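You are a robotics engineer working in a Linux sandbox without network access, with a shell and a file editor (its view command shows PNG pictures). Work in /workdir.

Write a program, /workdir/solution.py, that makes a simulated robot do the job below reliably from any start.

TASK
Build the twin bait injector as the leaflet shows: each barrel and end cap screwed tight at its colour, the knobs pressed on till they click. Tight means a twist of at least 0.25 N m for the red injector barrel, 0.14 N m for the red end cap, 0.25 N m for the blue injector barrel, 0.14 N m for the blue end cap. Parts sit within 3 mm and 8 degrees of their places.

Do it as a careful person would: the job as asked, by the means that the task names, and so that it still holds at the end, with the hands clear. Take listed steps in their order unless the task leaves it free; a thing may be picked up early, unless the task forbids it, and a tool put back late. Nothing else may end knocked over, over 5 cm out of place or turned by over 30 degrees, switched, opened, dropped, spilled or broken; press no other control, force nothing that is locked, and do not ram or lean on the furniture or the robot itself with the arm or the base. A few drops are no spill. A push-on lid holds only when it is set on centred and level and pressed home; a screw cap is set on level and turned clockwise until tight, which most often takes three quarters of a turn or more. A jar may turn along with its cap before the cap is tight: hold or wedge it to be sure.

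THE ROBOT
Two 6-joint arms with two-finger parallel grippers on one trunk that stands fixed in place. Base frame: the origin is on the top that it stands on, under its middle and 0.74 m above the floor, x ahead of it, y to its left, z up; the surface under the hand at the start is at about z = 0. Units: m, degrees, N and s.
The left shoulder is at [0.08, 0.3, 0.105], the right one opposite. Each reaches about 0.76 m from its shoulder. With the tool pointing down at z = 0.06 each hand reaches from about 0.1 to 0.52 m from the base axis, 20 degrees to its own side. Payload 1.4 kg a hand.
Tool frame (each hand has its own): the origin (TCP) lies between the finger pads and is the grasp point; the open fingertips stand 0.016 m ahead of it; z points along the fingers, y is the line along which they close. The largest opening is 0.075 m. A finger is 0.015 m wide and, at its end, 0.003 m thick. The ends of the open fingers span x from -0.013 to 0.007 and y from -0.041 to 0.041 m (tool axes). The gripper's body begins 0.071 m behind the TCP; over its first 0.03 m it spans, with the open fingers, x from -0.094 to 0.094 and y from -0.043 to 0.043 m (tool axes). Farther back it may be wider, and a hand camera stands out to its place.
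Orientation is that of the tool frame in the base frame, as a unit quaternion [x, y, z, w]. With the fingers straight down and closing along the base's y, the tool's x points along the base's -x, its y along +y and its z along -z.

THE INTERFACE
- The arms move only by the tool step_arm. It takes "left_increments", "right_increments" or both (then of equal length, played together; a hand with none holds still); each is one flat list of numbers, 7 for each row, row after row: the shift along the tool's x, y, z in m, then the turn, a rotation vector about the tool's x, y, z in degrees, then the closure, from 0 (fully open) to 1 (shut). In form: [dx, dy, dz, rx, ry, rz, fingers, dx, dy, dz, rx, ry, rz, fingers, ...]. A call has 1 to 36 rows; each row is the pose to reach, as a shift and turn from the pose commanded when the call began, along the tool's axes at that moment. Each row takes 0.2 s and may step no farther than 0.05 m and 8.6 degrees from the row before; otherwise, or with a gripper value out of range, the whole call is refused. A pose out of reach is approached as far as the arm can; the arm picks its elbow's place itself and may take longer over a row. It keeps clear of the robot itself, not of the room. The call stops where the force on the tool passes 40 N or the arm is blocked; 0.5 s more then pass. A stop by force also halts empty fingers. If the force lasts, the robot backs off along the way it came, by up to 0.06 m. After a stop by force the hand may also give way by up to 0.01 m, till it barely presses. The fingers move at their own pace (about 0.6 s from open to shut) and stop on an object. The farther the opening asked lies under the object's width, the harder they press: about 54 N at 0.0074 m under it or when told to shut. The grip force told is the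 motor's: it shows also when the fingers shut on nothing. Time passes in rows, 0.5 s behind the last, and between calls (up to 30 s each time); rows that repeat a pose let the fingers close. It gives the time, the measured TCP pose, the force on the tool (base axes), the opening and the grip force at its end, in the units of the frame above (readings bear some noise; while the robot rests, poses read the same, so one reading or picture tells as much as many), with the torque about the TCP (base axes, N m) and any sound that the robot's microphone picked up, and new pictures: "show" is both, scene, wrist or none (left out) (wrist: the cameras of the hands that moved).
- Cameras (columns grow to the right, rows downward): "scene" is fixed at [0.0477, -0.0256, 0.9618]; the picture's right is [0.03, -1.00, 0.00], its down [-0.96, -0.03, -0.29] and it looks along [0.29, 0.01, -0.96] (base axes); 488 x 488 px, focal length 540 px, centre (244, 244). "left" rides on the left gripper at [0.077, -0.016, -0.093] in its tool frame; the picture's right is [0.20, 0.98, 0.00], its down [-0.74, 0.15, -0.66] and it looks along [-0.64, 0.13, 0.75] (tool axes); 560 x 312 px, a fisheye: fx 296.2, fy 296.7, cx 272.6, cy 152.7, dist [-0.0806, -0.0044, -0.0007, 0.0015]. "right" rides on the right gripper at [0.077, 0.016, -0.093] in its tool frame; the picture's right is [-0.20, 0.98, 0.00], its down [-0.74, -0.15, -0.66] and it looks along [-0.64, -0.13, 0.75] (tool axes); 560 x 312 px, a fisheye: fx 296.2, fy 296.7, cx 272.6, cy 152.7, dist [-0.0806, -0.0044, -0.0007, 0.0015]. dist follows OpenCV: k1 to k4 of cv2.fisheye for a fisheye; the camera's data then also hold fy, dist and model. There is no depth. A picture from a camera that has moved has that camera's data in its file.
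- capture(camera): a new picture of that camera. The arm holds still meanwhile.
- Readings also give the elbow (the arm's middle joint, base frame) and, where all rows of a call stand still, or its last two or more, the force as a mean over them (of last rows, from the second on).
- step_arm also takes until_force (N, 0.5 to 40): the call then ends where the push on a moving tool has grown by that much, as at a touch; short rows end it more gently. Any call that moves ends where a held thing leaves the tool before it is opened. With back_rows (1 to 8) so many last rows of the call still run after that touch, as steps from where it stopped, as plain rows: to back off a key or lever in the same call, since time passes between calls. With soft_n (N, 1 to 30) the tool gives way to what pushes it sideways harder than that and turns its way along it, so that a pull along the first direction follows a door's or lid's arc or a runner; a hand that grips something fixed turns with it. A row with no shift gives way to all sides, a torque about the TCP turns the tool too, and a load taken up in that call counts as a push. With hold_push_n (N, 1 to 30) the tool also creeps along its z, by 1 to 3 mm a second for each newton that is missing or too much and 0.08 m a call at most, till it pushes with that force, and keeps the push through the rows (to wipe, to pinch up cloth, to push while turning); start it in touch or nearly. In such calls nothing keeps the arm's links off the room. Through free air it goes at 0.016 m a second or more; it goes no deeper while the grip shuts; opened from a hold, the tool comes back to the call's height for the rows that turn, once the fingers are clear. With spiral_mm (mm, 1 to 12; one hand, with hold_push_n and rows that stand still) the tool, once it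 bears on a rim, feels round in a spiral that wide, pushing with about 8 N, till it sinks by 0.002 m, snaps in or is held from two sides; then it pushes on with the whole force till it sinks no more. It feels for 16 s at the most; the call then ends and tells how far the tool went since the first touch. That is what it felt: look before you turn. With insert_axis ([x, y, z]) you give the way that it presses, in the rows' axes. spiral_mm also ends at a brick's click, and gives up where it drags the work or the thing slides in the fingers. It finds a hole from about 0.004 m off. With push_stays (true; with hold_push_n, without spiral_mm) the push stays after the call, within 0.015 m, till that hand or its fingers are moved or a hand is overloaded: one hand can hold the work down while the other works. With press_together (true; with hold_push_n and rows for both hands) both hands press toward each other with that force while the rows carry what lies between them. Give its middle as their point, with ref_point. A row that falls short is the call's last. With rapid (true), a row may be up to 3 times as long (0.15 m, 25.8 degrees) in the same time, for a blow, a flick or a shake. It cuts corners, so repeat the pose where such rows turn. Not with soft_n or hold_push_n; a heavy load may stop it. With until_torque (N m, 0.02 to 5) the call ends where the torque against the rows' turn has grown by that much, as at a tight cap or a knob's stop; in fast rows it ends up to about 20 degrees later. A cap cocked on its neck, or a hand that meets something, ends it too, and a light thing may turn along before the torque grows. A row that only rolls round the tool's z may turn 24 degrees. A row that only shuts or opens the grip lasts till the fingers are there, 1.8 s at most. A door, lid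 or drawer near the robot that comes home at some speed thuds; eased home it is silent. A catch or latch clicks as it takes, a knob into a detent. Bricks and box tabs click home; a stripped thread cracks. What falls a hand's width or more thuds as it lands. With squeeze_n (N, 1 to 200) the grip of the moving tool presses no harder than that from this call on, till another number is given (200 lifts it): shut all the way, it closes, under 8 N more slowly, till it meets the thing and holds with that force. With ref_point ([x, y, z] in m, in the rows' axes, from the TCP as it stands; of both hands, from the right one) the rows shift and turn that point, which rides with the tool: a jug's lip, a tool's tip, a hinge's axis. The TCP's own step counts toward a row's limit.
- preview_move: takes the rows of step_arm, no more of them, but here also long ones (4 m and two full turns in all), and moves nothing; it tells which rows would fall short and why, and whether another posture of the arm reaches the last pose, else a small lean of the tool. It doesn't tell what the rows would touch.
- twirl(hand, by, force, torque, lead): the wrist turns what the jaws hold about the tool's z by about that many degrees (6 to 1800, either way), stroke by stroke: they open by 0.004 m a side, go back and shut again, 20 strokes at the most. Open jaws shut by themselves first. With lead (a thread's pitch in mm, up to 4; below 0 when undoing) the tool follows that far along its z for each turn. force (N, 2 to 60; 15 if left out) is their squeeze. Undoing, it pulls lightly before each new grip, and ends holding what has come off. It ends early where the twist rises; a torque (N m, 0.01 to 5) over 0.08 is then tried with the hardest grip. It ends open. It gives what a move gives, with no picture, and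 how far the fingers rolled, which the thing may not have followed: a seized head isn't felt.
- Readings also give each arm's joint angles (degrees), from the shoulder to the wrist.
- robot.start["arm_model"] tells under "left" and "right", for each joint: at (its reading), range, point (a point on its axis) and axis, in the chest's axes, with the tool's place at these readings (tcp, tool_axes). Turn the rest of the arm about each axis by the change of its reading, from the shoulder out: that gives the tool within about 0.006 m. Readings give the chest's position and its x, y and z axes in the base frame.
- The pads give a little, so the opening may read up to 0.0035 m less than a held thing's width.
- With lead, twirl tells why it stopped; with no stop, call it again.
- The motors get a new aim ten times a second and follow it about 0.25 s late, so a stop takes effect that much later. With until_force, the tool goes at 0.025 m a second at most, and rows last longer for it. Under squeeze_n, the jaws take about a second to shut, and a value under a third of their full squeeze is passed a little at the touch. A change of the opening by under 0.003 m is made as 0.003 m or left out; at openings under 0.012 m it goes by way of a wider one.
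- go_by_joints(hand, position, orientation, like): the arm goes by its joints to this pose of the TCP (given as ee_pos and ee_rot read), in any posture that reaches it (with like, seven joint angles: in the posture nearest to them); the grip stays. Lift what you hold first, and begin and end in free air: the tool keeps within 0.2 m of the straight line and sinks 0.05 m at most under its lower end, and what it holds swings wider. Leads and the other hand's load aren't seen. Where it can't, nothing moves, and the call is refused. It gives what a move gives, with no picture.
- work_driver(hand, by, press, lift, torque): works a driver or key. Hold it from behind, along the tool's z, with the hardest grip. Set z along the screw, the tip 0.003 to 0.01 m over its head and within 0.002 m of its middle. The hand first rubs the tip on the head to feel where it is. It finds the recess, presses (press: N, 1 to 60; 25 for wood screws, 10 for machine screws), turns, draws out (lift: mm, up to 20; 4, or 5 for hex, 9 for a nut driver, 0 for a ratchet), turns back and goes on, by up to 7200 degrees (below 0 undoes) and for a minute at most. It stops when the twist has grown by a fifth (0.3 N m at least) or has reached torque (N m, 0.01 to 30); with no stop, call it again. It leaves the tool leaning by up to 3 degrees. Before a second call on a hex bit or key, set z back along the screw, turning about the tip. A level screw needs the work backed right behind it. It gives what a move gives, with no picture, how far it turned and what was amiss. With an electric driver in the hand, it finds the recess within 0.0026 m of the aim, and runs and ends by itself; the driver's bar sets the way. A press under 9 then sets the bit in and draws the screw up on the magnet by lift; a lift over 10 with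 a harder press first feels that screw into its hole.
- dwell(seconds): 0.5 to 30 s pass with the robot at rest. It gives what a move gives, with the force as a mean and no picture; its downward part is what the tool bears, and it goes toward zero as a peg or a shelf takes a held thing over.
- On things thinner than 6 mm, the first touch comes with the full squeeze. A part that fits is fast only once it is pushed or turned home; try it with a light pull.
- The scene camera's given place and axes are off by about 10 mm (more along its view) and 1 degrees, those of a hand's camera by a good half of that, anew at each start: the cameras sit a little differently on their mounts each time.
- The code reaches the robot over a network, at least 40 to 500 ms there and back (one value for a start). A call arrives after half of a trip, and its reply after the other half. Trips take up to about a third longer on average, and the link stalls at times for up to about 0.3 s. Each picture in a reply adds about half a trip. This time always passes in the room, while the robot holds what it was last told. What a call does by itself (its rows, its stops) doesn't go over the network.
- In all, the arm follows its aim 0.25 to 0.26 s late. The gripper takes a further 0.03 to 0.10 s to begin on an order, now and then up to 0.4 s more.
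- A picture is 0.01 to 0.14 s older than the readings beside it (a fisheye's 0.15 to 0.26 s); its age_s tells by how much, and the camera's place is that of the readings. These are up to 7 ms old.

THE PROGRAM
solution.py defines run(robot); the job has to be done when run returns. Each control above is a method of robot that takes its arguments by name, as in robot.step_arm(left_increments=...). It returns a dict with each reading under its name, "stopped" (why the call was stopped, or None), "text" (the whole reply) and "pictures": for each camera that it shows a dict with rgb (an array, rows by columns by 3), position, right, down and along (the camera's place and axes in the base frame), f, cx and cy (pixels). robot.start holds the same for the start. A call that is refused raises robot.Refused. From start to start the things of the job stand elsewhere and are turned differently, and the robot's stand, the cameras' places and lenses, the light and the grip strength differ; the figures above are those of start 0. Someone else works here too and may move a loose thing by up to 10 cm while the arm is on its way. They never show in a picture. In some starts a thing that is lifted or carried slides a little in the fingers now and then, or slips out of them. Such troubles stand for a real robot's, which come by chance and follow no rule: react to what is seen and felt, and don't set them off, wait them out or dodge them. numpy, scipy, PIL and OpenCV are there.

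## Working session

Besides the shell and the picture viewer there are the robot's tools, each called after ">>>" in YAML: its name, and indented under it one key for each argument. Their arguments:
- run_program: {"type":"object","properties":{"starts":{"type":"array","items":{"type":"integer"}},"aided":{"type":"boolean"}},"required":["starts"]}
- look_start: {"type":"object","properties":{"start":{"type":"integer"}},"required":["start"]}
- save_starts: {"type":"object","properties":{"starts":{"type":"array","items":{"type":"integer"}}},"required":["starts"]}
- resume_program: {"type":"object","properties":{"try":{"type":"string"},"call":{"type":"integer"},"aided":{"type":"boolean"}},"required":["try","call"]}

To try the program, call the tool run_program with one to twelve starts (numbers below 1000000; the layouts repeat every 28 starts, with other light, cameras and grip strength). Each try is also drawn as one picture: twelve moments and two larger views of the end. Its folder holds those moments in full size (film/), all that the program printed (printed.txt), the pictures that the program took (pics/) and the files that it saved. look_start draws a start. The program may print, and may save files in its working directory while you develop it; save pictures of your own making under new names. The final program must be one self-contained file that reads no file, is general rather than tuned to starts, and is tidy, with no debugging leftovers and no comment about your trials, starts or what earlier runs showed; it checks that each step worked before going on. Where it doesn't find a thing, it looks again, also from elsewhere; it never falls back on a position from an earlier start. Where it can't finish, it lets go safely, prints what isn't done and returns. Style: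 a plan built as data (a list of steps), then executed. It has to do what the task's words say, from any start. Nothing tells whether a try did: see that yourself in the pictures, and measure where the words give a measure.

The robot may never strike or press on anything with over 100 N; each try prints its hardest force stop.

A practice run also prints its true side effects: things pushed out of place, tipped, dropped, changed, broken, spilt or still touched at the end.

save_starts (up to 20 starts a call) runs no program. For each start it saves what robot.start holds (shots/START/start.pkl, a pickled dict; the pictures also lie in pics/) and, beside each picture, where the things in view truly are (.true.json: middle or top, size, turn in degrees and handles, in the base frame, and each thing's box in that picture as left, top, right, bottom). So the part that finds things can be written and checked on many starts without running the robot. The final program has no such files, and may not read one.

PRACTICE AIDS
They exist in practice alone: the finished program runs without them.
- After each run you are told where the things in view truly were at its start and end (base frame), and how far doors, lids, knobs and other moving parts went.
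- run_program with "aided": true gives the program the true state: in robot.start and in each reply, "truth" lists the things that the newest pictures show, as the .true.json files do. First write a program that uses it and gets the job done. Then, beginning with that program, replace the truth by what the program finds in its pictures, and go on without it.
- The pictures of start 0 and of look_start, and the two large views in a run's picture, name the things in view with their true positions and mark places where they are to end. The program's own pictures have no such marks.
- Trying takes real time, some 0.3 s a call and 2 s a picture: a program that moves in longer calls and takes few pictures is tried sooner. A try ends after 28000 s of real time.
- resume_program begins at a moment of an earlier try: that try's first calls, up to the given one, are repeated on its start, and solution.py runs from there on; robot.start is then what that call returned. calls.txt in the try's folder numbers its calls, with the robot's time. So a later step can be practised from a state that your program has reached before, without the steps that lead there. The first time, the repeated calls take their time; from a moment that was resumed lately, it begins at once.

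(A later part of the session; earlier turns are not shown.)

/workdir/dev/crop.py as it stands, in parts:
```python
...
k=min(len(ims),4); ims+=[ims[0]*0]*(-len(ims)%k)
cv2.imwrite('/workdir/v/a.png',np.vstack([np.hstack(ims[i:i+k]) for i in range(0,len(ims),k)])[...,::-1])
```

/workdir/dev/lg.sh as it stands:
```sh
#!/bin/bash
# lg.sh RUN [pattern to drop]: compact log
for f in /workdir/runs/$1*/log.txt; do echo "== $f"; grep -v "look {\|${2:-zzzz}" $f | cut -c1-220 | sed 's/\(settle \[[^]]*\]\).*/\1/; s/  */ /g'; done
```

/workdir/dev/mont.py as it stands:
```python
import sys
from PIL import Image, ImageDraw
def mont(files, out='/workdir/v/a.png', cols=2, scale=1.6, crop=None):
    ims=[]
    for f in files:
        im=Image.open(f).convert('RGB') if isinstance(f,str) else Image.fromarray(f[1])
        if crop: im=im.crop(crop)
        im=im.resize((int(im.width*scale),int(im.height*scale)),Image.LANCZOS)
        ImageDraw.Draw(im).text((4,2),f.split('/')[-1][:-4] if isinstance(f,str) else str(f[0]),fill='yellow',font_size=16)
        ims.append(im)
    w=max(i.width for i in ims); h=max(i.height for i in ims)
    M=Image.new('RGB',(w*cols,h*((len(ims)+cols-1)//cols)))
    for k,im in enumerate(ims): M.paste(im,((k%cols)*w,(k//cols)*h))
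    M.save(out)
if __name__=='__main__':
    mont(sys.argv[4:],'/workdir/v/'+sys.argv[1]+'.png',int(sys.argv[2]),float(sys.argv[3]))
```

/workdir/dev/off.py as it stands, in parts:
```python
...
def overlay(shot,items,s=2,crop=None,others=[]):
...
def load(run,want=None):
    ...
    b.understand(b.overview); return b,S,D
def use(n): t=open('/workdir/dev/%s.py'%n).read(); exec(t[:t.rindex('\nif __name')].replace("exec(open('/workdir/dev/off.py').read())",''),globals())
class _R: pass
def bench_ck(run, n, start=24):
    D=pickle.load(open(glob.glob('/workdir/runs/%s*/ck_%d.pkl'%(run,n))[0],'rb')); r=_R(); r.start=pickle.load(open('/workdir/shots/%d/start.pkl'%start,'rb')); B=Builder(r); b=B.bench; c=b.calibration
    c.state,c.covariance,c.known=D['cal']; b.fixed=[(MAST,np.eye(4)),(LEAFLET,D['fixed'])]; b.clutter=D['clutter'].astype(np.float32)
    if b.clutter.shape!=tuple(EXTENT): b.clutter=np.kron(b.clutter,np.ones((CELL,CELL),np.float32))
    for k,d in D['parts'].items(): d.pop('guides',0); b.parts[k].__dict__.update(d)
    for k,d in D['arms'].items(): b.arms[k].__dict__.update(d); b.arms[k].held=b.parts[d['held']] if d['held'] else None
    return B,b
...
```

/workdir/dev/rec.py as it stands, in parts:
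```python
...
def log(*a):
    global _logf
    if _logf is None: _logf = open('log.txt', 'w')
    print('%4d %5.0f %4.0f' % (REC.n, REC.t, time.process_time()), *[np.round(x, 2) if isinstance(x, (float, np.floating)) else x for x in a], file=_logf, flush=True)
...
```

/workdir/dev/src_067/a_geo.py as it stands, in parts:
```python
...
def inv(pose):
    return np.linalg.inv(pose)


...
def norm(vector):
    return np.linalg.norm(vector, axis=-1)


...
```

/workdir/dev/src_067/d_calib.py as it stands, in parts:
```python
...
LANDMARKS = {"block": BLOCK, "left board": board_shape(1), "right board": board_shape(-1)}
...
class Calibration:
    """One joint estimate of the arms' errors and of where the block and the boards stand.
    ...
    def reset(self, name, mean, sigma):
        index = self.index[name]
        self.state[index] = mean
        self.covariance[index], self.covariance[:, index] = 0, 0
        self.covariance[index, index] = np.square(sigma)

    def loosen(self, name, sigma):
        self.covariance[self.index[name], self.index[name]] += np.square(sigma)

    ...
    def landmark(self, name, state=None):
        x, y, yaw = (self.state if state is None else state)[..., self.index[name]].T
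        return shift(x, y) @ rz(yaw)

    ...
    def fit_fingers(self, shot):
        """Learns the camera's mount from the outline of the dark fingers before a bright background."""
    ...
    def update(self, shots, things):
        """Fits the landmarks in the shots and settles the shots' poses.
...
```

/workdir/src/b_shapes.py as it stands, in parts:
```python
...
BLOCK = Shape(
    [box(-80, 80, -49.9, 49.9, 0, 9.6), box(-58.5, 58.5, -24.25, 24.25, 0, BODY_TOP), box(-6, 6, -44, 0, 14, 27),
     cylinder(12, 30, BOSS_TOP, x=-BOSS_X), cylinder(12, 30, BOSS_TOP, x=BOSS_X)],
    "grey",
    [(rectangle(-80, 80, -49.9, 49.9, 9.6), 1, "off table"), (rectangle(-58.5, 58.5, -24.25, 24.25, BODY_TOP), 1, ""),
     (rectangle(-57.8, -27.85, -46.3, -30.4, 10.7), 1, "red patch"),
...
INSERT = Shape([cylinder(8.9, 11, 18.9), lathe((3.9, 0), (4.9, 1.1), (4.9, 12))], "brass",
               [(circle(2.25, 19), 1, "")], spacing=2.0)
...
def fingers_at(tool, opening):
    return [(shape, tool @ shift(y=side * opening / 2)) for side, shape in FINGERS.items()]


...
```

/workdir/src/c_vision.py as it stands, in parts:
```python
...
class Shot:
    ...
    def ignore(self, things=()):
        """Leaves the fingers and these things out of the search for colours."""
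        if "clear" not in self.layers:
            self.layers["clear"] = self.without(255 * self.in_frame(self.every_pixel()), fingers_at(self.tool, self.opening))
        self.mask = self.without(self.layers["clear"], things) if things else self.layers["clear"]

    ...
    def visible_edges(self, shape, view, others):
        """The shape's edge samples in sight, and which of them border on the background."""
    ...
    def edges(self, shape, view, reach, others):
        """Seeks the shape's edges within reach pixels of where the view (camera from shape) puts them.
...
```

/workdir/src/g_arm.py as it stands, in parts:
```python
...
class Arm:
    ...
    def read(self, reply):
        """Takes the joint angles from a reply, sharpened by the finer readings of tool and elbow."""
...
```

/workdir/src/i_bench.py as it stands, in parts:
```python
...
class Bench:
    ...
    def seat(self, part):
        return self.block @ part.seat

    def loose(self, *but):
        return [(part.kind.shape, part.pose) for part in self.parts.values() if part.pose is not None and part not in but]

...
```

```bash
cd /workdir; dev/lg.sh 071_start115 "guides\|seek\|settle" | sed -n '/^ 872 /,$p' | cut -c1-175 | head -12; dev/lg.sh 071_start125 "seek\|settle" | sed -n '/STEP fit insert at red/,$p' | cut -c1-150 | awk 'NR<8 || (/barrel|TROUBLE/ || $1>500)' | head -70
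```

```text
 872 2192 156 dipped 26 3.28 [ 2.28 -0.69 -0.08 0.22 0.36 -0.06]
 875 2195 157 held 0.73 [ -2.16 -0.45 10.58 0.66 -18.23 -0.15]
 875 2195 157 TROUBLE fit red cap NoWay("out of the left arm's reach") 
 879 2208 158 TROUBLE fit red cap NoWay('no place was found for the red cap') 
 881 2212 158 TROUBLE fit red cap NoWay('no place was found for the red cap') 
 883 2217 158 TROUBLE fit red cap NoWay('no place was found for the red cap') 
 885 2222 159 TROUBLE fit red cap NoWay('no place was found for the red cap') 
 63 139 25 STEP fit insert at red
 67 148 26 inspect insert at red 2 0.49 0.45 [358.1 -23.15 6.12] 45.81 123.26
 69 153 27 inspect insert at red 3 0.48 0.43 [355.92 -25.7 6.68] 50.33 105.48
 71 158 28 inspect insert at red 4 0.39 0.35 [355.68 -29.98 5.54] 65.42 95.65
 73 162 29 inspect insert at red 5 0.58 0.36 [354.94 -28.49 5.46] 64.89 94.42
 73 162 30 plan insert at red right -5.61 True [207.26 -2.66 40.8 ] [ 13.94 0. 24.44 -0. -135. -0. ]
 75 170 30 take insert at red 0.65 [-0.21 -0.1 0.18] [1.16 0.24 0.02]
 92 204 32 TROUBLE fit insert at red Failure('the block is not where it was') 
 264 557 64 TROUBLE fit ring at red Failure('the ring at red does not sit in its place') 
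 365 775 88 STEP fit red barrel
 370 785 89 inspect red barrel 2 0.87 0.54 [454.46 124.78 11.85] 0.35 160.94
 370 785 90 plan red barrel left 0.4 True [207.67 -3.99 40.6 ] [ 0.5 0. 37.7 0. 180. 0. ]
 372 790 90 take red barrel 0.84 [-0. -0. 0.] [-0.49 -0.06 0.47]
 414 892 100 check red barrel 0.56 [ 8.85 1.76 8.42 -9.74 -1.1 0.23] ('T', [229, -7, 86], 11)
 417 902 107 check red barrel 0.54 [ 8.93 1.98 8.44 -9.5 -1.35 0.41] ('T', [229, -7, 86], 11)
 418 907 107 TROUBLE fit red barrel Failure('the red barrel does not sit in its place') 
 461 986 111 STEP fit red barrel
 465 994 112 check red barrel 0.49 [ 2.31 0.35 7.68 -12.14 -2.63 -0.07] ('T', [229, -7, 86], 11)
 468 1000 115 check red barrel 0.52 [ 4.08 0.25 10.64 -10.32 -0.18 0.4 ] ('T', [229, -7, 86], 11)
 469 1005 116 plan red barrel right 1.33 True [207.9 -4.23 40.6 ] [ 0.5 0. 37.7 0. 180. 0. ]
 471 1012 116 take red barrel 0.8 [ 1.32 0.57 -0.24] [ 2.12 2.23 -1.5 ]
 474 1021 116 TROUBLE fit red barrel Failure('the right hand is held up by something') 
 517 1102 121 STEP fit red barrel
 521 1111 123 check red barrel 0.24 [ 5.68 0.85 3.1 1.27 -5.21 0.04] ('T', [115, 196, 19], 94)
 524 1117 125 check red barrel 0.19 [ 3.98 -4.86 1.23 -6.31 -4.88 0.15] ('T', [115, 196, 19], 94)
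 530 1140 127 inspect red barrel 2 0.56 0.38 [ 68.41 171.9 21.66] 93.39 28.41
 530 1140 127 plan red barrel left -6.27 False [350. 242. 0.5] [ 65.45 0. 48.5 -0. -120. -0. ]
 532 1146 128 take red barrel 0.75 [-0.39 0.75 0.29] [-0.06 0.25 -0.56]
 538 1162 128 gripped 31.6 29.5 32.7 [ 0.51 0. -1.09 0. -0.03 0. ]
 540 1164 128 held 0.65 [ 0.13 0.93 0.39 0.04 -1.15 0. ]
 543 1171 128 held 0.69 [-0.18 -0.85 0.63 0.12 -0.34 0. ]
 551 1190 130 inspect red barrel 2 0.82 0.57 [350.13 240.86 -0.12] 0.24 -104.35
 551 1190 131 plan red barrel left 2.99 True [207.92 -4.5 40.6 ] [ -4. 0. 60. 0. 180. 0.]
 553 1197 131 take red barrel 0.82 [ 0. 0. -0.] [-0.89 -0.11 -0.24]
 557 1208 131 gripped 32.4 29.3 32.7 [ 0.13 0. -0.02 0. 0.02 0. ]
 559 1211 131 held 0.77 [ 0.7 0.1 -0.32 0.34 -0.51 -0.01]
 564 1221 132 held 0.71 [ 0.54 0.44 0.59 0.15 -0.16 -0.03]
 570 1231 132 held 0.71 [ 0.34 0.07 0.26 0.02 -0.03 -0.04]
 572 1238 132 (retrack) [ 0.04 0.41 0.68 -1.07 -0.1 0.02]
 579 1255 132 dipped 11 8.14 [ 0.52 -0.07 -0.06 0.77 0.91 -0.51]
 582 1258 133 held 0.62 [-0.38 -0.45 0.18 -0.3 -0.05 -0.03]
 584 1265 133 (retrack) [ 0.05 -0.38 -0.38 0.78 0.36 -0.26]
 591 1282 133 dipped 11 -0.37 [ 0.88 -2.36 0.01 0.67 0.21 -0.08]
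 594 1286 133 held 0.72 [ 0.25 -0.28 -0.27 -0.16 0.09 -0.02]
 602 1309 133 dipped 11 -0.41 [-0.31 -2.23 -0.02 0.6 0.23 -0.24]
 605 1312 133 held 0.68 [ 0.02 -0.12 0.22 -0.03 0.01 -0.03]
 613 1335 134 dipped 11 -0.27 [-0.34 -2.15 -0.03 0.47 0.35 -0.62]
 616 1338 134 held 0.7 [-0.34 0.14 -0.2 0.06 0.05 -0.02]
 624 1361 134 dipped 11 -0.69 [ 0.72 -3.41 -0.02 0.71 0.46 -0.25]
 627 1364 134 held 0.72 [ 0.08 -0.3 -0.02 -0.04 0.15 -0.02]
 635 1388 134 dipped 11 -0.37 [-0.94 -1.26 -0.02 0.05 0.14 -0.23]
 638 1390 135 held 0.7 [ 0.24 0.18 -0.03 -0.03 -0.14 -0.03]
 646 1414 135 dipped 11 -0.53 [ 1.23 -2.02 -0.04 0.05 0.63 -0.32]
 649 1417 135 held 0.72 [-0.3 0.02 0.08 -0.03 0.14 -0.03]
 657 1440 135 dipped 11 -0.55 [-0.68 -3.52 -0.03 0.72 0.35 -0.42]
 660 1443 135 held 0.71 [ 0.02 -0.02 0.2 0. -0.09 -0.02]
 668 1466 136 dipped 11 -0.24 [-0.4 -0.18 -0.03 -0.2 0.26 -0.42]
 671 1469 136 held 0.68 [-0.26 0.09 -0.2 0.06 -0.01 -0.02]
 679 1493 136 dipped 11 -0.79 [ 0.81 -3.21 -0.03 0.72 0.64 -0.12]
 679 1493 136 TROUBLE fit red barrel Failure('the red barrel does not go into its place') 
 687 1510 137 held 0.82 [-0.48 0.28 -0.06 0.04 0.15 -0.01]
 732 1595 140 STEP fit red barrel
 736 1606 141 inspect red barrel 2 0.77 0.47 [349.56 246.29 -0.31] 0.24 -157.58
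 736 1606 142 plan red barrel left 5.1 True [207.6 -5.04 40.6 ] [ -4. 0. 60. 0. 180. 0.]
 738 1610 142 take red barrel 0.81 [ 0. -0. 0.] [-0.66 -0.28 -0.11]
 742 1620 142 gripped 31.6 29.7 32.7 [-0.25 0. -0.46 0. -0.13 0. ]
 744 1623 142 held 0.8 [ 1.09 0.58 -0.28 0.15 -0.47 -0.01]
 749 1633 143 held 0.67 [-0.07 -0.17 0.56 -0.07 0.07 -0.01]
 755 1643 143 held 0.67 [-0.7 0.14 0.58 -0.05 -0.02 -0. ]
 757 1650 143 (retrack) [-0.06 0.84 0.23 -0.72 0.44 -0.12]
```

```bash
cd /workdir; sed -n '/^ 372 /,/^ 414 /p' runs/071_start125/log.txt | cut -c1-150 | sed 's/  */ /g' | head -50; sed -n '/^ 564 /,/^ 602 /p' runs/071_start125/log.txt | cut -c1-150 | sed 's/  */ /g'
```

```text
 372 790 90 look {'left board': 1.0} [207.99 -38.24 -89.47]
 372 790 90 take red barrel 0.84 [-0. -0. 0.] [-0.49 -0.06 0.47]
 374 797 90 settle [0.24 0.35 3.09] [ 0.1 0.16 -0.28 -0. -0.04 0.01]
 375 800 90 settle [-0.3 0.11 1.64] [ 0.1 0.21 -0.23 -0.08 -0.04 0.01]
 376 803 90 settle [-0.29 0.29 1.54] [ 0.1 0.29 -0.23 -0.12 -0.04 0.01]
 377 806 90 settle [0.36 0.76 0.47] [ 0.1 0.24 -0.14 -0.19 -0.04 0.01]
 378 808 90 gripped 38.2 29.3 38.4 [-0.62 0. -0.48 0. -0.37 0. ]
 380 810 90 look {'left board': 0.98} [207.99 -38.24 -89.47]
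 380 810 91 held 0.73 [ 0.51 0.09 0.4 -0.05 -0.5 -0.01]
 383 818 91 look {'block': 0.57, 'left board': 1.0} [208.03 -38.27 -89.47]
 385 824 92 look {'block': 0.8} [208.15 -38.31 -89.47]
 385 824 93 held 0.57 [-0.4 -0.54 0.67 -0.11 0.08 0.06]
 386 829 93 settle [ 0.14 -0.36 -2.04] [ 0.11 0.23 -0.31 -0.02 0.02 0.14]
 387 832 93 settle [-0.09 -0.5 -1.94] [ 0.11 0.07 -0.28 -0.05 0.02 0.14]
 388 835 94 settle [ 1.2 -0.63 -0.27] [ 0.11 0.12 -0.35 0.12 0.02 0.14]
 390 839 94 settle [-0.28 -0.62 5.71] [ 0.12 0.32 -0.21 -0.03 0.06 0.14]
 391 839 94 look {'block': 0.56, 'left board': 1.0} [208.14 -38.32 -89.47]
 392 839 94 look {'block': 0.83} [208.2 -38.36 -89.47]
 392 839 96 held 0.73 [ 0.21 0.42 -0.52 0.13 -0.16 -0. ]
 393 844 96 settle [-0.37 -0.4 5.17] [ 0.11 0.52 -0.01 -0.23 0.12 0.15]
 394 847 96 settle [-0.68 -0.46 5.31] [ 0.11 0.69 0.19 -0.43 0.12 0.15]
 394 847 96 (retrack) [-0. 0.43 0.65 -0.73 0. -0. ]
 396 851 96 settle [-1.01 -0.46 4.94] [ 0.11 0.8 0.29 -0.61 0.12 0.15]
 397 854 96 settle [-2.63 -1.08 4.4 ] [ 0.11 0.8 0.49 -0.8 0.12 0.15]
 398 857 96 settle [-1.45 -2.27 -5.66] [ 0.15 0.6 0.55 -0.8 0.3 0.08]
 399 860 96 settle [-0.46 -2.36 -6.26] [ 0.21 0.41 0.35 -0.6 0.45 0. ]
 400 863 96 settle [-0.08 -0.05 -3.14] [ 0.17 0.37 0.15 -0.4 0.54 0.08]
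 401 865 96 dipped 11 -0.06 [ 0.2 -0.05 -0.01 0.21 -0.46 -0.06]
 402 868 96 settle [-0.09 -0.14 -2.81] [ 0.17 0.24 0.05 -0.32 0.55 0.06]
 403 868 96 look {'block': 0.58, 'left board': 1.0} [208.11 -38.3 -89.53]
 404 868 96 look {'block': 0.92} [208.2 -38.34 -89.5 ]
 404 868 98 held 0.61 [ 6.67 0.32 0.96 0.36 -10.99 0.27]
 405 873 98 settle [ 2.77 2.68 -3.22] [ 0.06 0.17 -0.06 -0.12 0.43 0.11]
 406 876 98 settle [ 2.63 0.78 -2.34] [ 0.05 -0.01 0.05 0.01 0.35 0.07]
 407 879 98 settle [ 1.23 0.71 -0.87] [ 0.06 -0.06 0.07 0.09 0.23 0.02]
 408 882 98 settle [ 0.06 0.18 -0.67] [ 0.1 -0.01 -0.04 0.2 0.12 -0.04]
 409 884 98 dipped 11 -8.33 [-3.69 0.41 -0.79 0.04 -0.07 -0.2 ]
 410 886 98 lowered -3.18 [-3.07 0.53 -0.67 -0.03 -0.57 -0.12]
 413 892 98 look {'block': 0.6, 'left board': 1.0} [208.23 -38.15 -89.44]
 414 892 98 look {'block': 0.97} [208.34 -38.24 -89.42]
 564 1221 132 look {'block': 0.88, 'left board': 0.64} [208.18 -38.77 -89.5 ]
 564 1221 132 held 0.71 [ 0.54 0.44 0.59 0.15 -0.16 -0.03]
 565 1224 132 settle [-1.86 0.85 -1.09] [ 0.18 -0.08 -0.15 -0.13 -0.16 0.05]
 566 1227 132 settle [-0.48 1.3 -0.55] [ 0.18 -0.06 -0.24 -0.11 -0.16 0.05]
 568 1231 132 settle [-3.06 0.63 5.3 ] [ 0.12 0.13 -0.04 -0.31 -0.14 0.17]
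 569 1231 132 look {'block': 0.67, 'left board': 0.87} [208.15 -38.76 -89.48]
 570 1231 132 look {'block': 0.88, 'left board': 0.65} [208.22 -38.81 -89.48]
 570 1231 132 held 0.71 [ 0.34 0.07 0.26 0.02 -0.03 -0.04]
 571 1235 132 settle [-2.54 0.8 5.45] [ 0. 0.33 0.16 -0.51 -0.06 0.24]
 572 1238 132 settle [-2.4 0.1 5.19] [ 0.02 0.49 0.36 -0.71 -0.1 0.25]
 572 1238 132 (retrack) [ 0.04 0.41 0.68 -1.07 -0.1 0.02]
 574 1241 132 settle [-1.8 0.53 4.91] [ 0.02 0.69 0.31 -0.8 -0.1 0.25]
 575 1244 132 settle [-1.88 -0.06 4.97] [ 0.02 0.8 0.47 -0.8 -0.1 0.25]
 576 1247 132 settle [-1.9 -0.24 5.09] [ 0.02 0.8 0.67 -0.8 -0.1 0.25]
 577 1250 132 settle [-1.53 -0.9 4.94] [ 0.02 0.8 0.77 -0.8 -0.1 0.25]
 578 1253 132 settle [-0.66 -1.22 5.07] [ 0.01 0.8 0.8 -0.8 0.04 0.24]
 579 1255 132 dipped 11 8.14 [ 0.52 -0.07 -0.06 0.77 0.91 -0.51]
 580 1258 132 settle [ 1.12 -2.1 4.67] [-0.07 0.8 0.8 -0.8 0.24 0.35]
 581 1258 132 look {'block': 0.64, 'left board': 0.7} [208.27 -38.79 -89.47]
 582 1258 133 look {'block': 0.9, 'left board': 0.68} [208.35 -38.94 -89.5 ]
 582 1258 133 held 0.62 [-0.38 -0.45 0.18 -0.3 -0.05 -0.03]
 583 1262 133 settle [ 2.01 -3.33 4.73] [-0.03 0.8 0.8 -0.8 0.44 0.24]
 584 1265 133 settle [ 2.28 -1.76 -3.51] [-0.01 0.65 0.65 -0.6 0.58 0.13]
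 584 1265 133 (retrack) [ 0.05 -0.38 -0.38 0.78 0.36 -0.26]
 586 1269 133 settle [ 2.21 -1.9 -3.68] [ 0.06 0.58 0.45 -0.4 0.67 0.21]
 587 1272 133 settle [ 2.11 -1.41 -3.59] [ 0.07 0.38 0.35 -0.2 0.79 0.23]
 588 1274 133 settle [ 2.01 -1.31 -3.51] [ 0.15 0.3 0.15 -0. 0.8 0.13]
 589 1278 133 settle [ 1.84 -1.19 -3.18] [ 0.19 0.27 -0.05 0.2 0.8 0.02]
 590 1280 133 settle [ 1.81 -1.21 -1.72] [ 0.23 0.19 -0.12 0.4 0.8 -0. ]
 591 1282 133 dipped 11 -0.37 [ 0.88 -2.36 0.01 0.67 0.21 -0.08]
 592 1286 133 settle [ 2.07 -0.9 -1.73] [ 0.29 0.09 -0.15 0.59 0.79 -0.04]
 593 1286 133 look {'block': 0.67, 'left board': 0.77} [208.12 -38.96 -89.43]
 594 1286 133 look {'block': 0.9, 'left board': 0.73} [208.2 -39.18 -89.47]
 594 1286 133 held 0.72 [ 0.25 -0.28 -0.27 -0.16 0.09 -0.02]
 595 1289 133 settle [ 1.85 0.01 -0.47] [ 0.25 0.03 -0.11 0.7 0.8 -0.07]
 596 1292 133 settle [ 1.7 0.18 -0.05] [ 0.25 -0.04 -0.04 0.75 0.8 -0.07]
 597 1295 133 settle [ 1.85 0.46 -0.76] [ 0.25 -0.13 -0.02 0.8 0.8 -0.07]
 598 1298 133 settle [1.82 0.58 0.35] [ 0.25 -0.01 -0.16 0.8 0.8 -0.07]
 599 1301 133 settle [ 1.35 0.18 -0.14] [ 0.23 -0.12 -0.05 0.79 0.8 -0.1 ]
 600 1304 133 settle [1.44 0.24 0.49] [ 0.23 0.03 -0.2 0.8 0.8 -0.1 ]
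 601 1307 133 settle [1.37 0.2 0.26] [ 0.23 0.1 -0.26 0.8 0.8 -0.1 ]
 602 1309 133 dipped 11 -0.41 [-0.31 -2.23 -0.02 0.6 0.23 -0.24]
```

```bash
cd /workdir; cat > /tmp/t.py <<'EOF'
exec(open('/workdir/dev/off.py').read())
B,b=bench_ck('071_start125',365)
cal,S,D=load('071_start125',lambda n:n in(391,392,593,594)); ims=[]
for s in S:
    im=overlay(s,[(INSERT,b.seat(b.parts['insert at red'])),(BLOCK,b.block)],2.4,200); cv2.putText(im,'%d %s'%(s.n,s.name),(5,20),0,.7,(255,255,0),2); ims.append(im)
    print(s.n,[(t['name'][:12],[round(v*1000,1) for v in t['centre']],t.get('tilt')) for t in s.truth if 'centre' in t and abs(t['centre'][0]-.22)<.04 and abs(t['centre'][1]+.02)<.04])
cv2.imwrite('/workdir/v/a.png',np.hstack(ims)[...,::-1])
c=b.calibration
for k,i in c.index.items(): print(k,c.state[i])
EOF
python3 /tmp/t.py
```

```text
391 [('blending blo', [220.0, -40.0, 24.0], 0), ('nozzle inser', [219.0, -7.0, 48.0], 0), ('seal ring', [220.0, -7.0, 36.0], 0), ('red injector', [220.0, 2.0, 99.0], 1)]
392 [('blending blo', [220.0, -40.0, 24.0], 0), ('nozzle inser', [219.0, -7.0, 48.0], 0), ('seal ring', [220.0, -7.0, 36.0], 0), ('red injector', [220.0, 2.0, 99.0], 1)]
593 [('blending blo', [221.0, -40.0, 24.0], 0), ('nozzle inser', [220.0, -6.0, 48.0], 1), ('seal ring', [220.0, -7.0, 36.0], 0), ('red injector', [221.0, -1.0, 92.0], 1)]
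594 [('blending blo', [221.0, -40.0, 24.0], 0), ('nozzle inser', [220.0, -6.0, 48.0], 1), ('seal ring', [220.0, -7.0, 36.0], 0), ('red injector', [221.0, -1.0, 92.0], 1)]
left [-0.98  0.58 -0.76  1.52  0.88  1.09 -0.    0.01  0.1   0.4   1.14 -0.   -0.18 -0.06 -0.01 -0.07 -0.04 -0.07 -1.46 -2.75 -1.52 -0.18 -0.77 -0.01  2.91  3.32 -8.17  0.17  0.33 -0.4 ]
right [-0.92  0.51 -0.58  4.77  0.78  2.77 -0.   -0.03 -0.    0.63  0.9  -0.   -0.25 -0.09 -0.03 -0.07 -0.06  0.02  3.15  1.83 -4.97 -0.25 -0.37 -0.01 -6.91  1.07 -3.74  0.17 -0.06 -0.56]
block [207.98 -38.24 -89.48]
left board [358.45 110.79 255.06]
right board [ 322.78 -388.06  269.25]
```

View /workdir/v/a.png

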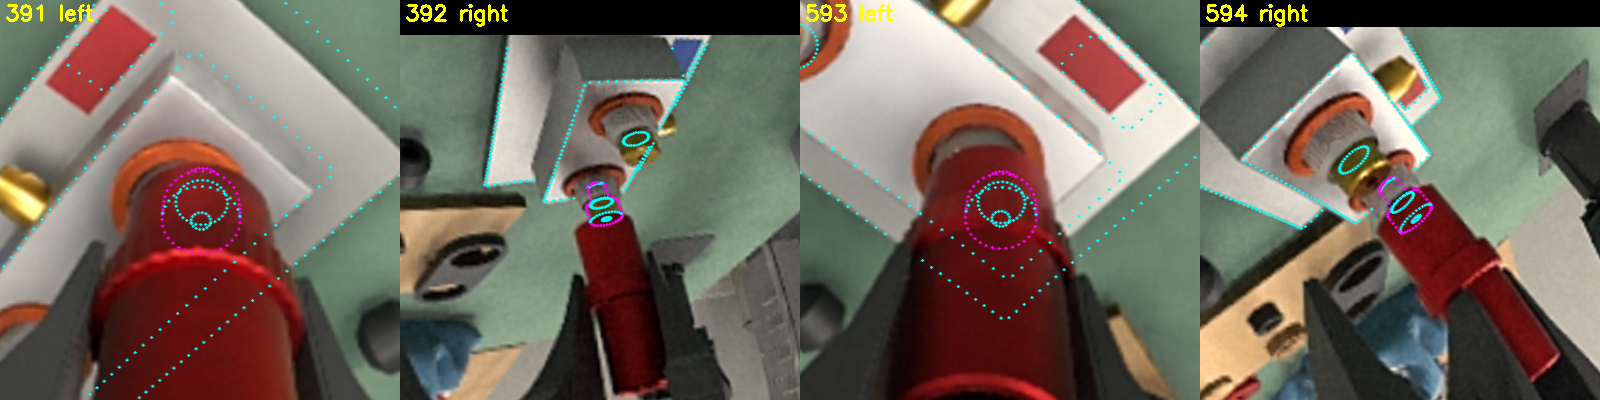

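```bash
cd /workdir; sed -n 1,163p src/d_calib.py | cut -c1-190; python3 - <<'EOF'
import pickle
D=pickle.load(open('/workdir/runs/071_start125/shots.pkl','rb')); N={s['n']:s['name'][0] for s in D['shots']}
import re
for l in open('/workdir/runs/071_start125/log.txt'):
    n=int(l.split()[0]) if l.split()[0].isdigit() else 9999
    if n<270 and ('look {' in l and "'block'" in l): print(n,N.get(n),re.search(r"'block': ([\d.]+)",l).group(1),end=' | ')
    elif n<270 and ('STEP' in l or 'TROUBLE' in l or 'set down' in l or ' block ' in l): print('\n',l.strip()[:130])
EOF
```

```text
# ---------------------------------------------------------------- calibration

SHOULDER = np.eye(6)[1]
FRICTION = np.array([0.3, 0.85, 0.8, 0.7, 0.62, 0.52])
LANDMARKS = {"block": BLOCK, "left board": board_shape(1), "right board": board_shape(-1)}


def leaning_back(torques):
    """From 0 to 1, how far an arm's weight has tipped its shoulder over to the other side of its play."""
    return ramp(torques[..., 1], 0.4, -0.6)


class Calibration:
    """One joint estimate of the arms' errors and of where the block and the boards stand.

    An arm's errors are its joints' offsets, their sag under weight and their play, its base's
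    place and its camera's mount. Every picture that shows a landmark refines them.
    """
    ARM_MEAN = np.ravel([[0, 0.5, 0, 0, 0, 0], [0, 0.01, 0.1, 0.6, 1.1, 0], [-0.17, -0.06, -0.03, -0.05, -0.03, -0.07],
                         [0, 0, 0, 0, -0.7, 0], [0, 0, 0, 0, 0, 0]])
    ARM_SIGMA = np.ravel([[1.3, 1.3, 1.3, 2.5, 2.5, 2.5], [0.001, 0.03, 0.05, 0.3, 0.4, 0.3], [0.05] * 6,
                          [3, 3, 3, 0.4, 0.5, 0.1], [4, 4, 6, 0.4, 0.4, 0.4]])
    WOBBLE = np.array([0.3, 0.3, 0.3, 0.08, 0.08, 0.08])

    def __init__(self):
        sizes = {"left": 30, "right": 30, **{name: 3 for name in LANDMARKS}}
        ends = np.cumsum(list(sizes.values()))
        self.index = {name: np.arange(end - size, end) for (name, size), end in zip(sizes.items(), ends)}
        self.state, self.covariance = np.zeros(ends[-1]), np.eye(ends[-1])
        for name in SIDES:
            self.reset(name, self.ARM_MEAN, self.ARM_SIGMA)
        self.known = set()

    def reset(self, name, mean, sigma):
        index = self.index[name]
        self.state[index] = mean
        self.covariance[index], self.covariance[:, index] = 0, 0
        self.covariance[index, index] = np.square(sigma)

    def loosen(self, name, sigma):
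        self.covariance[self.index[name], self.index[name]] += np.square(sigma)

    def set_landmark(self, name, x, y, yaw, sigma):
        self.reset(name, (x, y, yaw), sigma)
        self.known.add(name)

    def pose_of(self, name):
        """A landmark's x, y and yaw."""
        return self.state[self.index[name]]

    def landmark(self, name, state=None):
        x, y, yaw = (self.state if state is None else state)[..., self.index[name]].T
        return shift(x, y) @ rz(yaw)

    def joint_error(self, name, q, strain, state):
        errors, torques = state[..., self.index[name]], weight_torques(SIDES[name], q)
        return (errors[..., :6] + errors[..., 6:12] * torques + errors[..., 12:18] * np.clip(strain / FRICTION, -1, 1)
                - 0.9 * SHOULDER * leaning_back(torques)[..., None])

    def base(self, name, state):
        shoulder = shift(60, 300 * SIDES[name])
        return shoulder @ twist(state[..., self.index[name][18:24]]) @ inv(shoulder)

    def tool(self, name, q, strain=0.0, state=None):
        """Where the tool truly is at these joint readings."""
        state = self.state if state is None else state
        return self.base(name, state) @ forward(SIDES[name], q + self.joint_error(name, q, strain, state))

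    def joints(self, name, tool):
        """The joint readings at which the tool truly has this pose."""
        q = inverse(SIDES[name], inv(self.base(name, self.state)) @ tool)
        return q - self.joint_error(name, q, 0.0, self.state)

    def mount(self, name, state=None):
        return MOUNTS[name] @ twist((self.state if state is None else state)[..., self.index[name][24:]])

    def place(self, shot, state, wobble=np.zeros(6)):
        """The tool's and the camera's pose for a shot; the wobble is what the errors leave unexplained."""
        tool = self.tool(shot.name, shot.q, shot.strain, state) @ twist(wobble)
        return tool, tool @ self.mount(shot.name, state)

    def nearby(self, state):
        """The state itself, then the state with each entry nudged."""
        return state + 1e-3 * np.vstack([np.zeros(len(state)), np.eye(len(state))])

    def fit_fingers(self, shot):
        """Learns the camera's mount from the outline of the dark fingers before a bright background."""
        lines = [(FINGER_OUTLINE * [1, side, 1] + [0, side * shot.opening / 2, 0])[::side] for side in (1, -1)]
        samples = [(p, unit(b - a)) for line in lines for a, b in zip(line, line[1:]) for p in along(a, b, 2.5)]
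        points, tangents = (np.array(column) for column in zip(*samples))
        state, prior = self.state.copy(), np.linalg.inv(self.covariance)
        for reach in (30, 20, 10, 5, 3, 2):
            views = inv(self.mount(shot.name, self.nearby(state)))
            uv = shot.project(apply(views, points))
            normal = unit(shot.project(apply(views[0], points + 0.1 * tangents)) - uv[0])[:, ::-1] * [1, -1]
            steps = np.arange(-reach - 1, reach + 1.1, 0.5)
            profile = shot.colours(uv[0][:, None] + steps[:, None] * normal[:, None]).mean(2)
            contrast = profile[:, 2:] - profile[:, :-2]
            if reach > 3:
                contrast *= 600 / (np.maximum(profile[:, :-2], 0) + 10) ** 1.5
            offset, strength = best_peaks(contrast, steps[1:-1], 2 * reach)
            found = (strength > 8) & shot.in_frame(uv[0])
            rows = np.sum((uv[1:] - uv[0]) * normal, 2).T / 1e-3
            step, information = robust_step([(rows[found], offset[found])], prior, state - self.state, reach)
            state += step
        support = np.sum(np.abs(offset[found]) < 1) / shot.in_frame(uv[0]).sum()
        if support > 0.6:
            self.state, self.covariance = state, np.linalg.inv(information)
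        return support

    def update(self, shots, things):
        """Fits the landmarks in the shots and settles the shots' poses.

        Things are (shape, pose) that may hide landmarks. Each shot is told, for each landmark that is
        well in its sight, what share of its edges was found.
        """
        pairs = []
        for shot in shots:
            shot.shares = {}
            shot.settle(*self.place(shot, self.state))
            others = [(shape, inv(shot.camera) @ pose) for shape, pose in things + fingers_at(shot.tool, shot.opening)]
            for name in sorted(self.known):
                view = inv(shot.camera) @ self.landmark(name)
                if norm(view[:3, 3]) < 450 and len(shot.visible_edges(LANDMARKS[name], view, others)[0]) > 35:
                    pairs.append((shot, name, others))
        while pairs:
            unknowns, information, found = self.fit_landmarks(shots, pairs)
            for (shot, name, _), share in zip(pairs, found):
                shot.shares[name] = share
            if min(found) > 0.55:
                count = len(self.state)
                self.state, self.covariance = unknowns[:count], np.linalg.inv(information)[:count, :count]
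                for shot, wobble in zip(shots, unknowns[count:].reshape(-1, 6)):
                    shot.settle(*self.place(shot, self.state, wobble))
                break
            pairs = [pair for pair, share in zip(pairs, found) if share > min(min(found) + 0.1, 0.55)]

    def fit_landmarks(self, shots, pairs):
        count = len(self.state)
        mean = np.concatenate([self.state, np.zeros(6 * len(shots))])
        wobbles = [self.WOBBLE * (1 + 5 * leaning_back(weight_torques(SIDES[shot.name], shot.q))) for shot in shots]
        covariance = np.diag(np.concatenate([np.zeros(count), *wobbles]) ** 2)
        covariance[:count, :count] = self.covariance
        unknowns, prior = mean.copy(), np.linalg.inv(covariance)

        def measure(shot, name, others, reach):
            columns = np.concatenate([np.arange(count), count + 6 * shots.index(shot) + np.arange(6)])
            states = self.nearby(unknowns[columns])
            views = inv(self.place(shot, states, states[:, count:])[1]) @ self.landmark(name, states)
            change = np.zeros((6, len(unknowns)))
            change[:, columns] = untwist(inv(views[0]) @ views[1:]).T / 1e-3
            rows, offsets, sought = shot.edges(LANDMARKS[name], views[0], reach, others)
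            return rows @ change, offsets, sought

        rows = np.vstack([measure(*pair, 6)[0] for pair in pairs])
        doubt = np.sqrt(np.percentile(np.sum(rows @ covariance * rows, 1), 90)) if len(rows) else 10
        for reach in [r for r in (30, 24, 18, 12, 8) if r < 4 * doubt] + [5, 3, 2, 1.5]:
            found = [measure(*pair, reach) for pair in pairs]
            step, information = robust_step([group[:2] for group in found], prior, unknowns - mean, reach)
            unknowns += step
        return unknowns, information, [np.sum(np.abs(offsets) < 0.7) / max(sought, 30) for _, offsets, sought in found]

 0     0    1 STEP look around

 50    87   24 STEP bring block

 50    87   24 block right [ -17.    0.   28. -180.    0.    0.] [ 272.72 -114.42  159.05] [210. -45.  45.  -0.  -0. -90.]
52 r 0.64 | 
 58   133   24   set down [207.72 -39.98 -89.33]
62 r 0.78 | 63 r 0.81 | 
 63   139   25 CHECKPOINT 63 bring block 213

 63   139   25 STEP fit insert at red
67 r 0.48 | 69 r 0.76 | 71 r 0.82 | 73 r 0.86 | 75 r 0.75 | 83 r 0.71 | 86 r 0.57 | 88 l 0.51 | 91 r 0.29 | 92 l 0.48 | 
 92   204   32 TROUBLE fit insert at red Failure('the block is not where it was')
100 r 0.5 | 
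 145   304   37 STEP fit insert at red
151 r 0.84 | 157 r 0.9 | 160 r 0.89 | 162 l 0.55 | 165 r 0.93 | 166 l 0.54 | 173 r 0.96 | 174 l 0.59 | 
 175   365   41 STEP fit insert at blue
190 r 0.94 | 192 l 0.51 | 195 r 0.93 | 196 l 0.53 | 207 r 0.96 | 208 l 0.57 | 
 209   443   47 STEP fit ring at red
212 l 0.71 | 216 l 0.88 | 223 l 0.88 | 226 l 0.55 | 228 r 0.98 | 231 l 0.56 | 232 r 0.97 | 238 l 0.61 | 239 r 0.98 | 240 l 0.61 | 242 r 0.95 | 245 l 0.55 | 247 r 0.91 | 259 l 0.54 | 260 r 0.88 | 261 l 0.55 | 263 r 0.93 | 
 264   557   64 TROUBLE fit ring at red Failure('the ring at red does not sit in its place')
```

```bash
cd /workdir; cat > /tmp/t.py <<'EOF'
exec(open('/workdir/dev/off.py').read())
B,b=bench_ck('071_start125',50); c=b.calibration
cal,S,D=load('071_start125',lambda n:n<=50)
print(c.state[:30]); print(np.sqrt(np.diag(c.covariance))[:30]); print(c.state[60:])
for s in S:
    if np.ndim(getattr(s,'tool',None))==2:
        s.ignore(); o=[]
        for name in LANDMARKS:
            view=inv(s.camera)@c.landmark(name); others=[(sh,inv(s.camera)@p) for sh,p in b.loose()+fingers_at(s.tool,s.opening)]
            if norm(view[:3,3])<450 and len(s.visible_edges(LANDMARKS[name],view,others)[0])>35:
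                r,off,n=s.edges(LANDMARKS[name],view,1.5,others); o.append('%s %.2f/%d'%(name,np.sum(np.abs(off)<.7)/max(n,30),n))
        print(s.n,s.name[0],o,end='; ')
T={t['name']+str(t['centre'][1]>0):(t['centre'],t.get('turned')) for s in S for t in s.truth or [] if 'board' in t['name'] or 'block' in t['name']}; print(T)
EOF
python3 /tmp/t.py; python3 - <<'EOF'
import glob,re,numpy as np,pickle
for f in sorted(glob.glob('/workdir/runs/0[67][71]_*/log.txt')):
    D=pickle.load(open(f.replace('log.txt','shots.pkl'),'rb')); N={s['n']:s['name'][0] for s in D['shots']}; v={'l':[],'r':[]}
    for l in open(f):
        m=re.search(r"^ *(\d+) .*look .*'block': ([\d.]+)",l)
        if m and int(m.group(1)) in N: v[N[int(m.group(1))]].append(float(m.group(2)))
    print(f.split('/')[3][4:], *[np.percentile(v[k],[5,25,50]).round(2) for k in 'lr'],end=' | ')
EOF
```

```text
[-1.13  0.47 -0.31  1.28  0.81  1.03 -0.    0.01  0.1   0.33  1.58 -0.   -0.15 -0.06 -0.03 -0.06 -0.03 -0.11 -0.71 -0.7  -0.37 -0.22 -0.83 -0.01  2.85  3.36 -8.23  0.19  0.35 -0.37]
[0.38 0.24 0.64 0.51 0.09 0.22 0.   0.02 0.05 0.18 0.22 0.3  0.04 0.04 0.03 0.03 0.03 0.04 2.78 2.11 2.18 0.15 0.18 0.1  0.37 0.18 0.23 0.07 0.13 0.11]
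[ 272.72 -114.42  159.05  357.64  111.76  254.85  322.1  -388.95  269.29]
10 l []; 12 l ['left board 0.99/69']; 14 l ['left board 1.00/75']; 16 l ['left board 1.00/83']; 18 l ['block 0.78/74', 'left board 0.98/90']; 20 l ['left board 0.91/105']; 22 l ['left board 0.98/43']; 24 l []; 26 l []; 28 l ['left board 1.00/81']; 31 r ['right board 0.97/65']; 33 r ['block 0.96/295', 'right board 1.00/86']; 35 r ['block 0.97/298', 'right board 0.98/41']; 37 r ['block 0.99/169', 'right board 1.00/77']; 39 r ['block 0.92/308', 'left board 0.69/68', 'right board 1.00/64']; 41 r ['block 0.96/253', 'right board 0.98/87']; 43 r ['block 0.97/67', 'right board 1.00/97']; 45 r ['right board 1.00/106']; 47 r ['right board 0.99/97']; 49 r ['block 0.93/180', 'right board 1.00/102']; {'blending blockFalse': ([0.286, -0.114, 0.024], None), 'injector parts boardFalse': ([0.339, -0.386, 0.012], None), 'injector parts boardTrue': ([0.369, 0.118, 0.012], None)}
start101 [0.76 0.85 0.89] [0.89 0.96 0.98] | start102 [0.78 0.86 0.94] [0.83 0.93 0.96] | start104 [0.64 0.83 0.93] [0.81 0.92 0.97] | start85 [0.74 0.84 0.93] [0.87 0.9  0.94] | start88 [0.63 0.83 0.94] [0.89 0.93 0.97] | start90 [0.69 0.84 0.94] [0.81 0.91 0.95] | start91 [0.75 0.87 0.94] [0.78 0.91 0.97] | start94 [0.8  0.87 0.93] [0.86 0.93 0.96] | start95 [0.72 0.83 0.9 ] [0.84 0.88 0.91] | start96 [0.74 0.83 0.86] [0.88 0.93 0.95] | start98 [0.71 0.78 0.88] [0.86 0.94 0.97] | start99 [0.7  0.8  0.84] [0.83 0.94 0.97] | start105 [0.79 0.84 0.86] [0.84 0.92 0.97] | start106 [0.25 0.48 0.82] [0.85 0.92 0.95] | start107 [0.78 0.84 0.9 ] [0.83 0.89 0.94] | start108 [0.78 0.87 0.94] [0.87 0.93 0.96] | start114 [0.66 0.8  0.9 ] [0.86 0.92 0.99] | start115 [0.63 0.74 0.88] [0.88 0.95 0.98] | start117 [0.66 0.83 0.95] [0.76 0.89 0.93] | start120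 [0.75 0.86 0.95] [0.78 0.88 0.94] | start125 [0.54 0.6  0.69] [0.68 0.88 0.92] | start128 [0.58 0.8  0.96] [0.83 0.93 0.97] | start137 [0.72 0.83 0.92] [0.74 0.9  0.93] | start138 [0.4  0.73 0.84] [0.86 0.92 0.95] | 
```

```bash
cd /workdir; sed -i "s/for x in a\[2:\])/for x in a[2:4]+a[5:])/" dev/replay.py; cat > /tmp/cmp.py <<'EOF'
import sys,re
for l in sys.stdin:
    o=[]
    for m in re.finditer(r'\([^)]*\)|(\d+)([lr]) ([\d.]+)>([-\d.]+)',l):
        if m.group(1) is None: o.append(re.sub(' +',' ',m.group(0)))
        elif min(float(m.group(3)),abs(float(m.group(4))))<.7: o.append(m.group(0).replace('0.','.'))
    print(' '.join(o) if o else l.strip()[-200:])
EOF
(python3 dev/replay.py 071_start125 63 420 2>&1 | tail -2 | python3 /tmp/cmp.py) & (python3 dev/replay.py 071_start106 $(ls runs/071_start106/ck_*.pkl | sed 's/.*ck_//; s/.pkl//' | sort -n | sed -n 2p) 500 2>&1 | tail -2 | python3 /tmp/cmp.py); wait
```

```text
(0.7 0.9 [-0.6 1.51 -0.32 0.27 -0.68 -0.12]) 67r .48>.90 86r .57>.54 (0.57 0.78 [ 0.08 1.8 0.35 -0.05 -0.81 0.02]) 88l .51>.78 91r .29>.50 92l .48>.77 (0.72 1.0 [-1.54 0.32 -1.44 0.64 -0.13 0.75]) 100r .50>.96 162l .55>.76 (0.63 0.79 [-0.26 1.29 1.37 0.09 -0.59 -0.55]) 166l .54>.58 (0.48 0.79 [-0.35 6.89 1.92 0.15 -3.06 0.2 ]) 174l .59>.58 (0.68 0.89 [ 0.39 -1.7 0.83 -0.17 0.77 -0.07]) (0.65 0.86 [-0.56 2.35 0.33 0.29 -1.2 -0.7 ]) 192l .51>.83 196l .53>.79 208l .57>.71 226l .55>.76 (0.6 0.74 [-0.36 1.16 0.25 0.16 -0.5 0.06]) 231l .56>.83 (0.69 0.92 [ 1.05 -3.96 1.01 -0.4 1.72 -0.49]) 238l .61>.83 239r .98>.67 240l .61>.85 (0.6 0.79 [-0.86 -1.16 0.31 0.35 0.52 0.21]) 245l .55>.75 259l .54>.81 261l .55>.79 (0.67 0.84 [-0.27 1.82 0.28 0.12 -0.82 -0.16]) 314l .61>.83 319l .67>.93 330l .65>.92 333l .55>.84 353l .60>.89 357l .54>.85 364l .56>.86 383l .57>.72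 391l .56>.70 403l .58>.76 413l .60>.79 415l .60>.79 417r .92>.68
[ 207.64  -47.47  -89.91  359.28  108.52  254.5   320.72 -390.82  268.93] 14.224671125411987
(0.54 0.8 [-0.28 -0.51 -2. 0.14 0.25 -0.31]) 84l .50>.73 (0.64 0.92 [-0.17 -2.73 -0.49 0.07 1.25 -0.56]) (0.54 0.81 [-0.41 1.53 0.25 0.17 -0.71 0.32]) 89l .48>.73 (0.58 0.93 [-0.27 -4.9 0.08 0.07 2.2 -0.65]) (0.56 0.74 [ 0.08 1.73 0.75 -0.03 -0.78 -0.05]) 101l .46>.72 (0.64 0.94 [-0.14 -4.81 0.19 0.02 2.16 -0.55]) (0.56 0.8 [ 0.01 1.59 0.9 0.01 -0.73 -0.14]) 107l .45>.74 (0.61 0.91 [ 0. -4.82 0.53 -0.04 2.17 -0.73]) (0.6 0.8 [-0.31 2.28 0.24 0.13 -1. -0.04]) 118l .54>.76 (0.6 0.92 [-0.07 -4.64 0.39 -0. 2.09 -0.66]) (0.55 0.9 [-0.31 2.15 0.38 0.13 -0.95 0.02]) 126l .49>.88 (0.65 0.87 [-0.16 -2.8 0.57 0.05 1.26 -0.33]) (0.58 0.88 [-0.21 1.55 0.01 0.08 -0.68 0.02]) 128l .49>.85 (0.71 0.87 [-0.26 -2.63 0.41 0.09 1.18 -0.26]) 181l .38>.74 275r .80>.69 (0.59 0.81 [-0.06 -0.74 0.23 0.03 0.33 0.05]) 301l .20>.79 (0.63 0.97 [-0.09 -3.92 0.18 0.04 1.79 -0.51]) (0.62 0.75 [-0.26 1.42 0.58 0.11 -0.65 -0.14]) 306l .34>.68 313l .43>.88 315l .39>.91 320l .33>.85 329l .36>1.00 331l .26>.99 (0.6 0.87 [ 0.02 -0.07 0.54 -0. 0.03 -0.03]) 336l .37>.86 348l .43>.88 350l .29>.90 355l .17>.94 367l .29>.86 369l .20>.83 (0.65 0.88 [-0.63 -0.39 0.1 0.28 0.18 0.11]) (0.64 0.92 [-1.07 0.3 0.63 0.39 -0.19 -0.18])
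[ 210.98   27.78   89.67  354.99  284.97  270.67  307.76 -186.83  279.04] 18.635859489440918
```

```bash
cd /workdir; cat > /tmp/t.py <<'EOF'
import os; os.environ['OMP_NUM_THREADS']=os.environ['OPENBLAS_NUM_THREADS']='1'
exec(open('/workdir/dev/off.py').read())
def log(*a): pass
run,ck,last=sys.argv[1],int(sys.argv[2]),int(sys.argv[3])
B,b=bench_ck(run,ck); c=b.calibration; cal,S,D=load(run,lambda n:ck<n<=last or 10<n<30); S=[s for s in S if np.ndim(getattr(s,'tool',None))==2]
S0=[s for s in S if s.n<30]; S=[s for s in S if s.n>30]; print('was',c.state[:30],c.state[60:])
for s in S: c.update([s],b.loose())
for it in range(3):
    c.reset('left',c.state[:30].copy(),c.ARM_SIGMA*[1,.5,.5][it]); c.loosen('left board',(5,5,2)); c.loosen('block',(1,1,1))
    c.update(S,b.loose())
print(run,' '.join('%d%s:%s'%(s.n,s.name[0],'/'.join('%.2f'%v for v in s.shares.values())) for s in S if s.shares and s.name=='left')); print('now',c.state[:30],c.state[60:])
cal,P,D=load(run,lambda n:n<10)
for s in P:
    if s.name=='left':
        c2=Calibration(); print('fingers',s.n,c2.fit_fingers(s),c2.state[24:30])
EOF
python3 /tmp/t.py 071_start125 63 264 > /tmp/o1 2>&1 & python3 /tmp/t.py 071_start106 $(ls runs/071_start106/ck_*.pkl | sed 's/.*ck_//; s/.pkl//' | sort -n | sed -n 2p) 200; wait; cat /tmp/o1
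```

```text
was [ 0.55  0.26  0.11 -0.26  0.7   3.04 -0.   -0.02  0.09  0.27  0.96 -0.   -0.25 -0.06 -0.04 -0.05  0.05 -0.07  0.33  3.79  2.08 -0.33 -0.55  0.   -1.39  6.19  5.74 -0.14 -0.4   0.06] [ 209.58   30.33   90.16  354.77  286.68  270.7   309.19 -186.59  279.31]
071_start106 73l:1.00 75l:0.98 81l:1.00 84l:0.81/1.00 89l:0.76/0.97 101l:0.77/1.00 107l:0.81/1.00 118l:0.79/1.00 126l:0.89/0.90 128l:0.88/0.93 142l:1.00 144l:1.00 148l:0.95 150l:0.95/0.99 152l:0.94/1.00 154l:1.00 181l:0.74/0.73 195l:0.82/1.00 199l:0.81/1.00
now [ 0.83  0.9   0.03  0.02  0.7   3.02 -0.   -0.    0.03  0.3   0.61 -0.   -0.17 -0.07 -0.01 -0.09 -0.11 -0.1   1.39  3.89 -2.8   0.06 -1.59  0.   -1.72  6.58  4.97 -0.15 -0.27  0.1 ] [ 209.13   29.44   90.15  354.18  288.11  270.95  308.93 -186.58  279.38]
fingers 4 1.0 [-1.69  6.27  5.69 -0.08 -0.26  0.09]
was [-0.98  0.59 -0.39  1.32  0.81  1.06 -0.    0.01  0.1   0.35  1.57 -0.   -0.15 -0.06 -0.03 -0.06 -0.04 -0.11 -0.53 -2.18 -0.41 -0.14 -0.95 -0.01  2.9   3.36 -8.23  0.19  0.33 -0.37] [ 207.39  -36.76  -89.2   358.33  111.02  255.    323.71 -388.9   269.4 ]
071_start125 88l:0.79 92l:0.76 115l:1.00 117l:1.00 119l:0.99/0.98 121l:0.99/1.00 123l:0.98 125l:0.98 162l:0.88/0.91 166l:0.77/0.91 174l:0.81/0.89 192l:0.69/0.98 196l:0.71/1.00 208l:0.61/1.00 212l:0.72/0.59 214l:1.00 216l:0.98/1.00 223l:0.98/0.97 226l:0.81/0.99 231l:0.80/0.99 238l:0.80/0.99 240l:0.81/0.99 245l:0.69/0.98 259l:0.73/0.98 261l:0.72/0.97
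now [-0.51  0.64 -0.44  1.36  0.89  1.01  0.    0.01  0.06  0.49  0.93  0.   -0.16 -0.06 -0.02 -0.08 -0.05 -0.11 -3.47  0.49 -1.11 -0.14 -0.79 -0.    2.87  3.49 -8.48  0.15  0.38 -0.57] [ 209.22  -41.9   -88.76  357.96  116.7   255.65  328.96 -388.14  270.08]
fingers 4 0.9915254237288136 [ 3.43  3.42 -8.32  0.21  0.13 -0.32]
```

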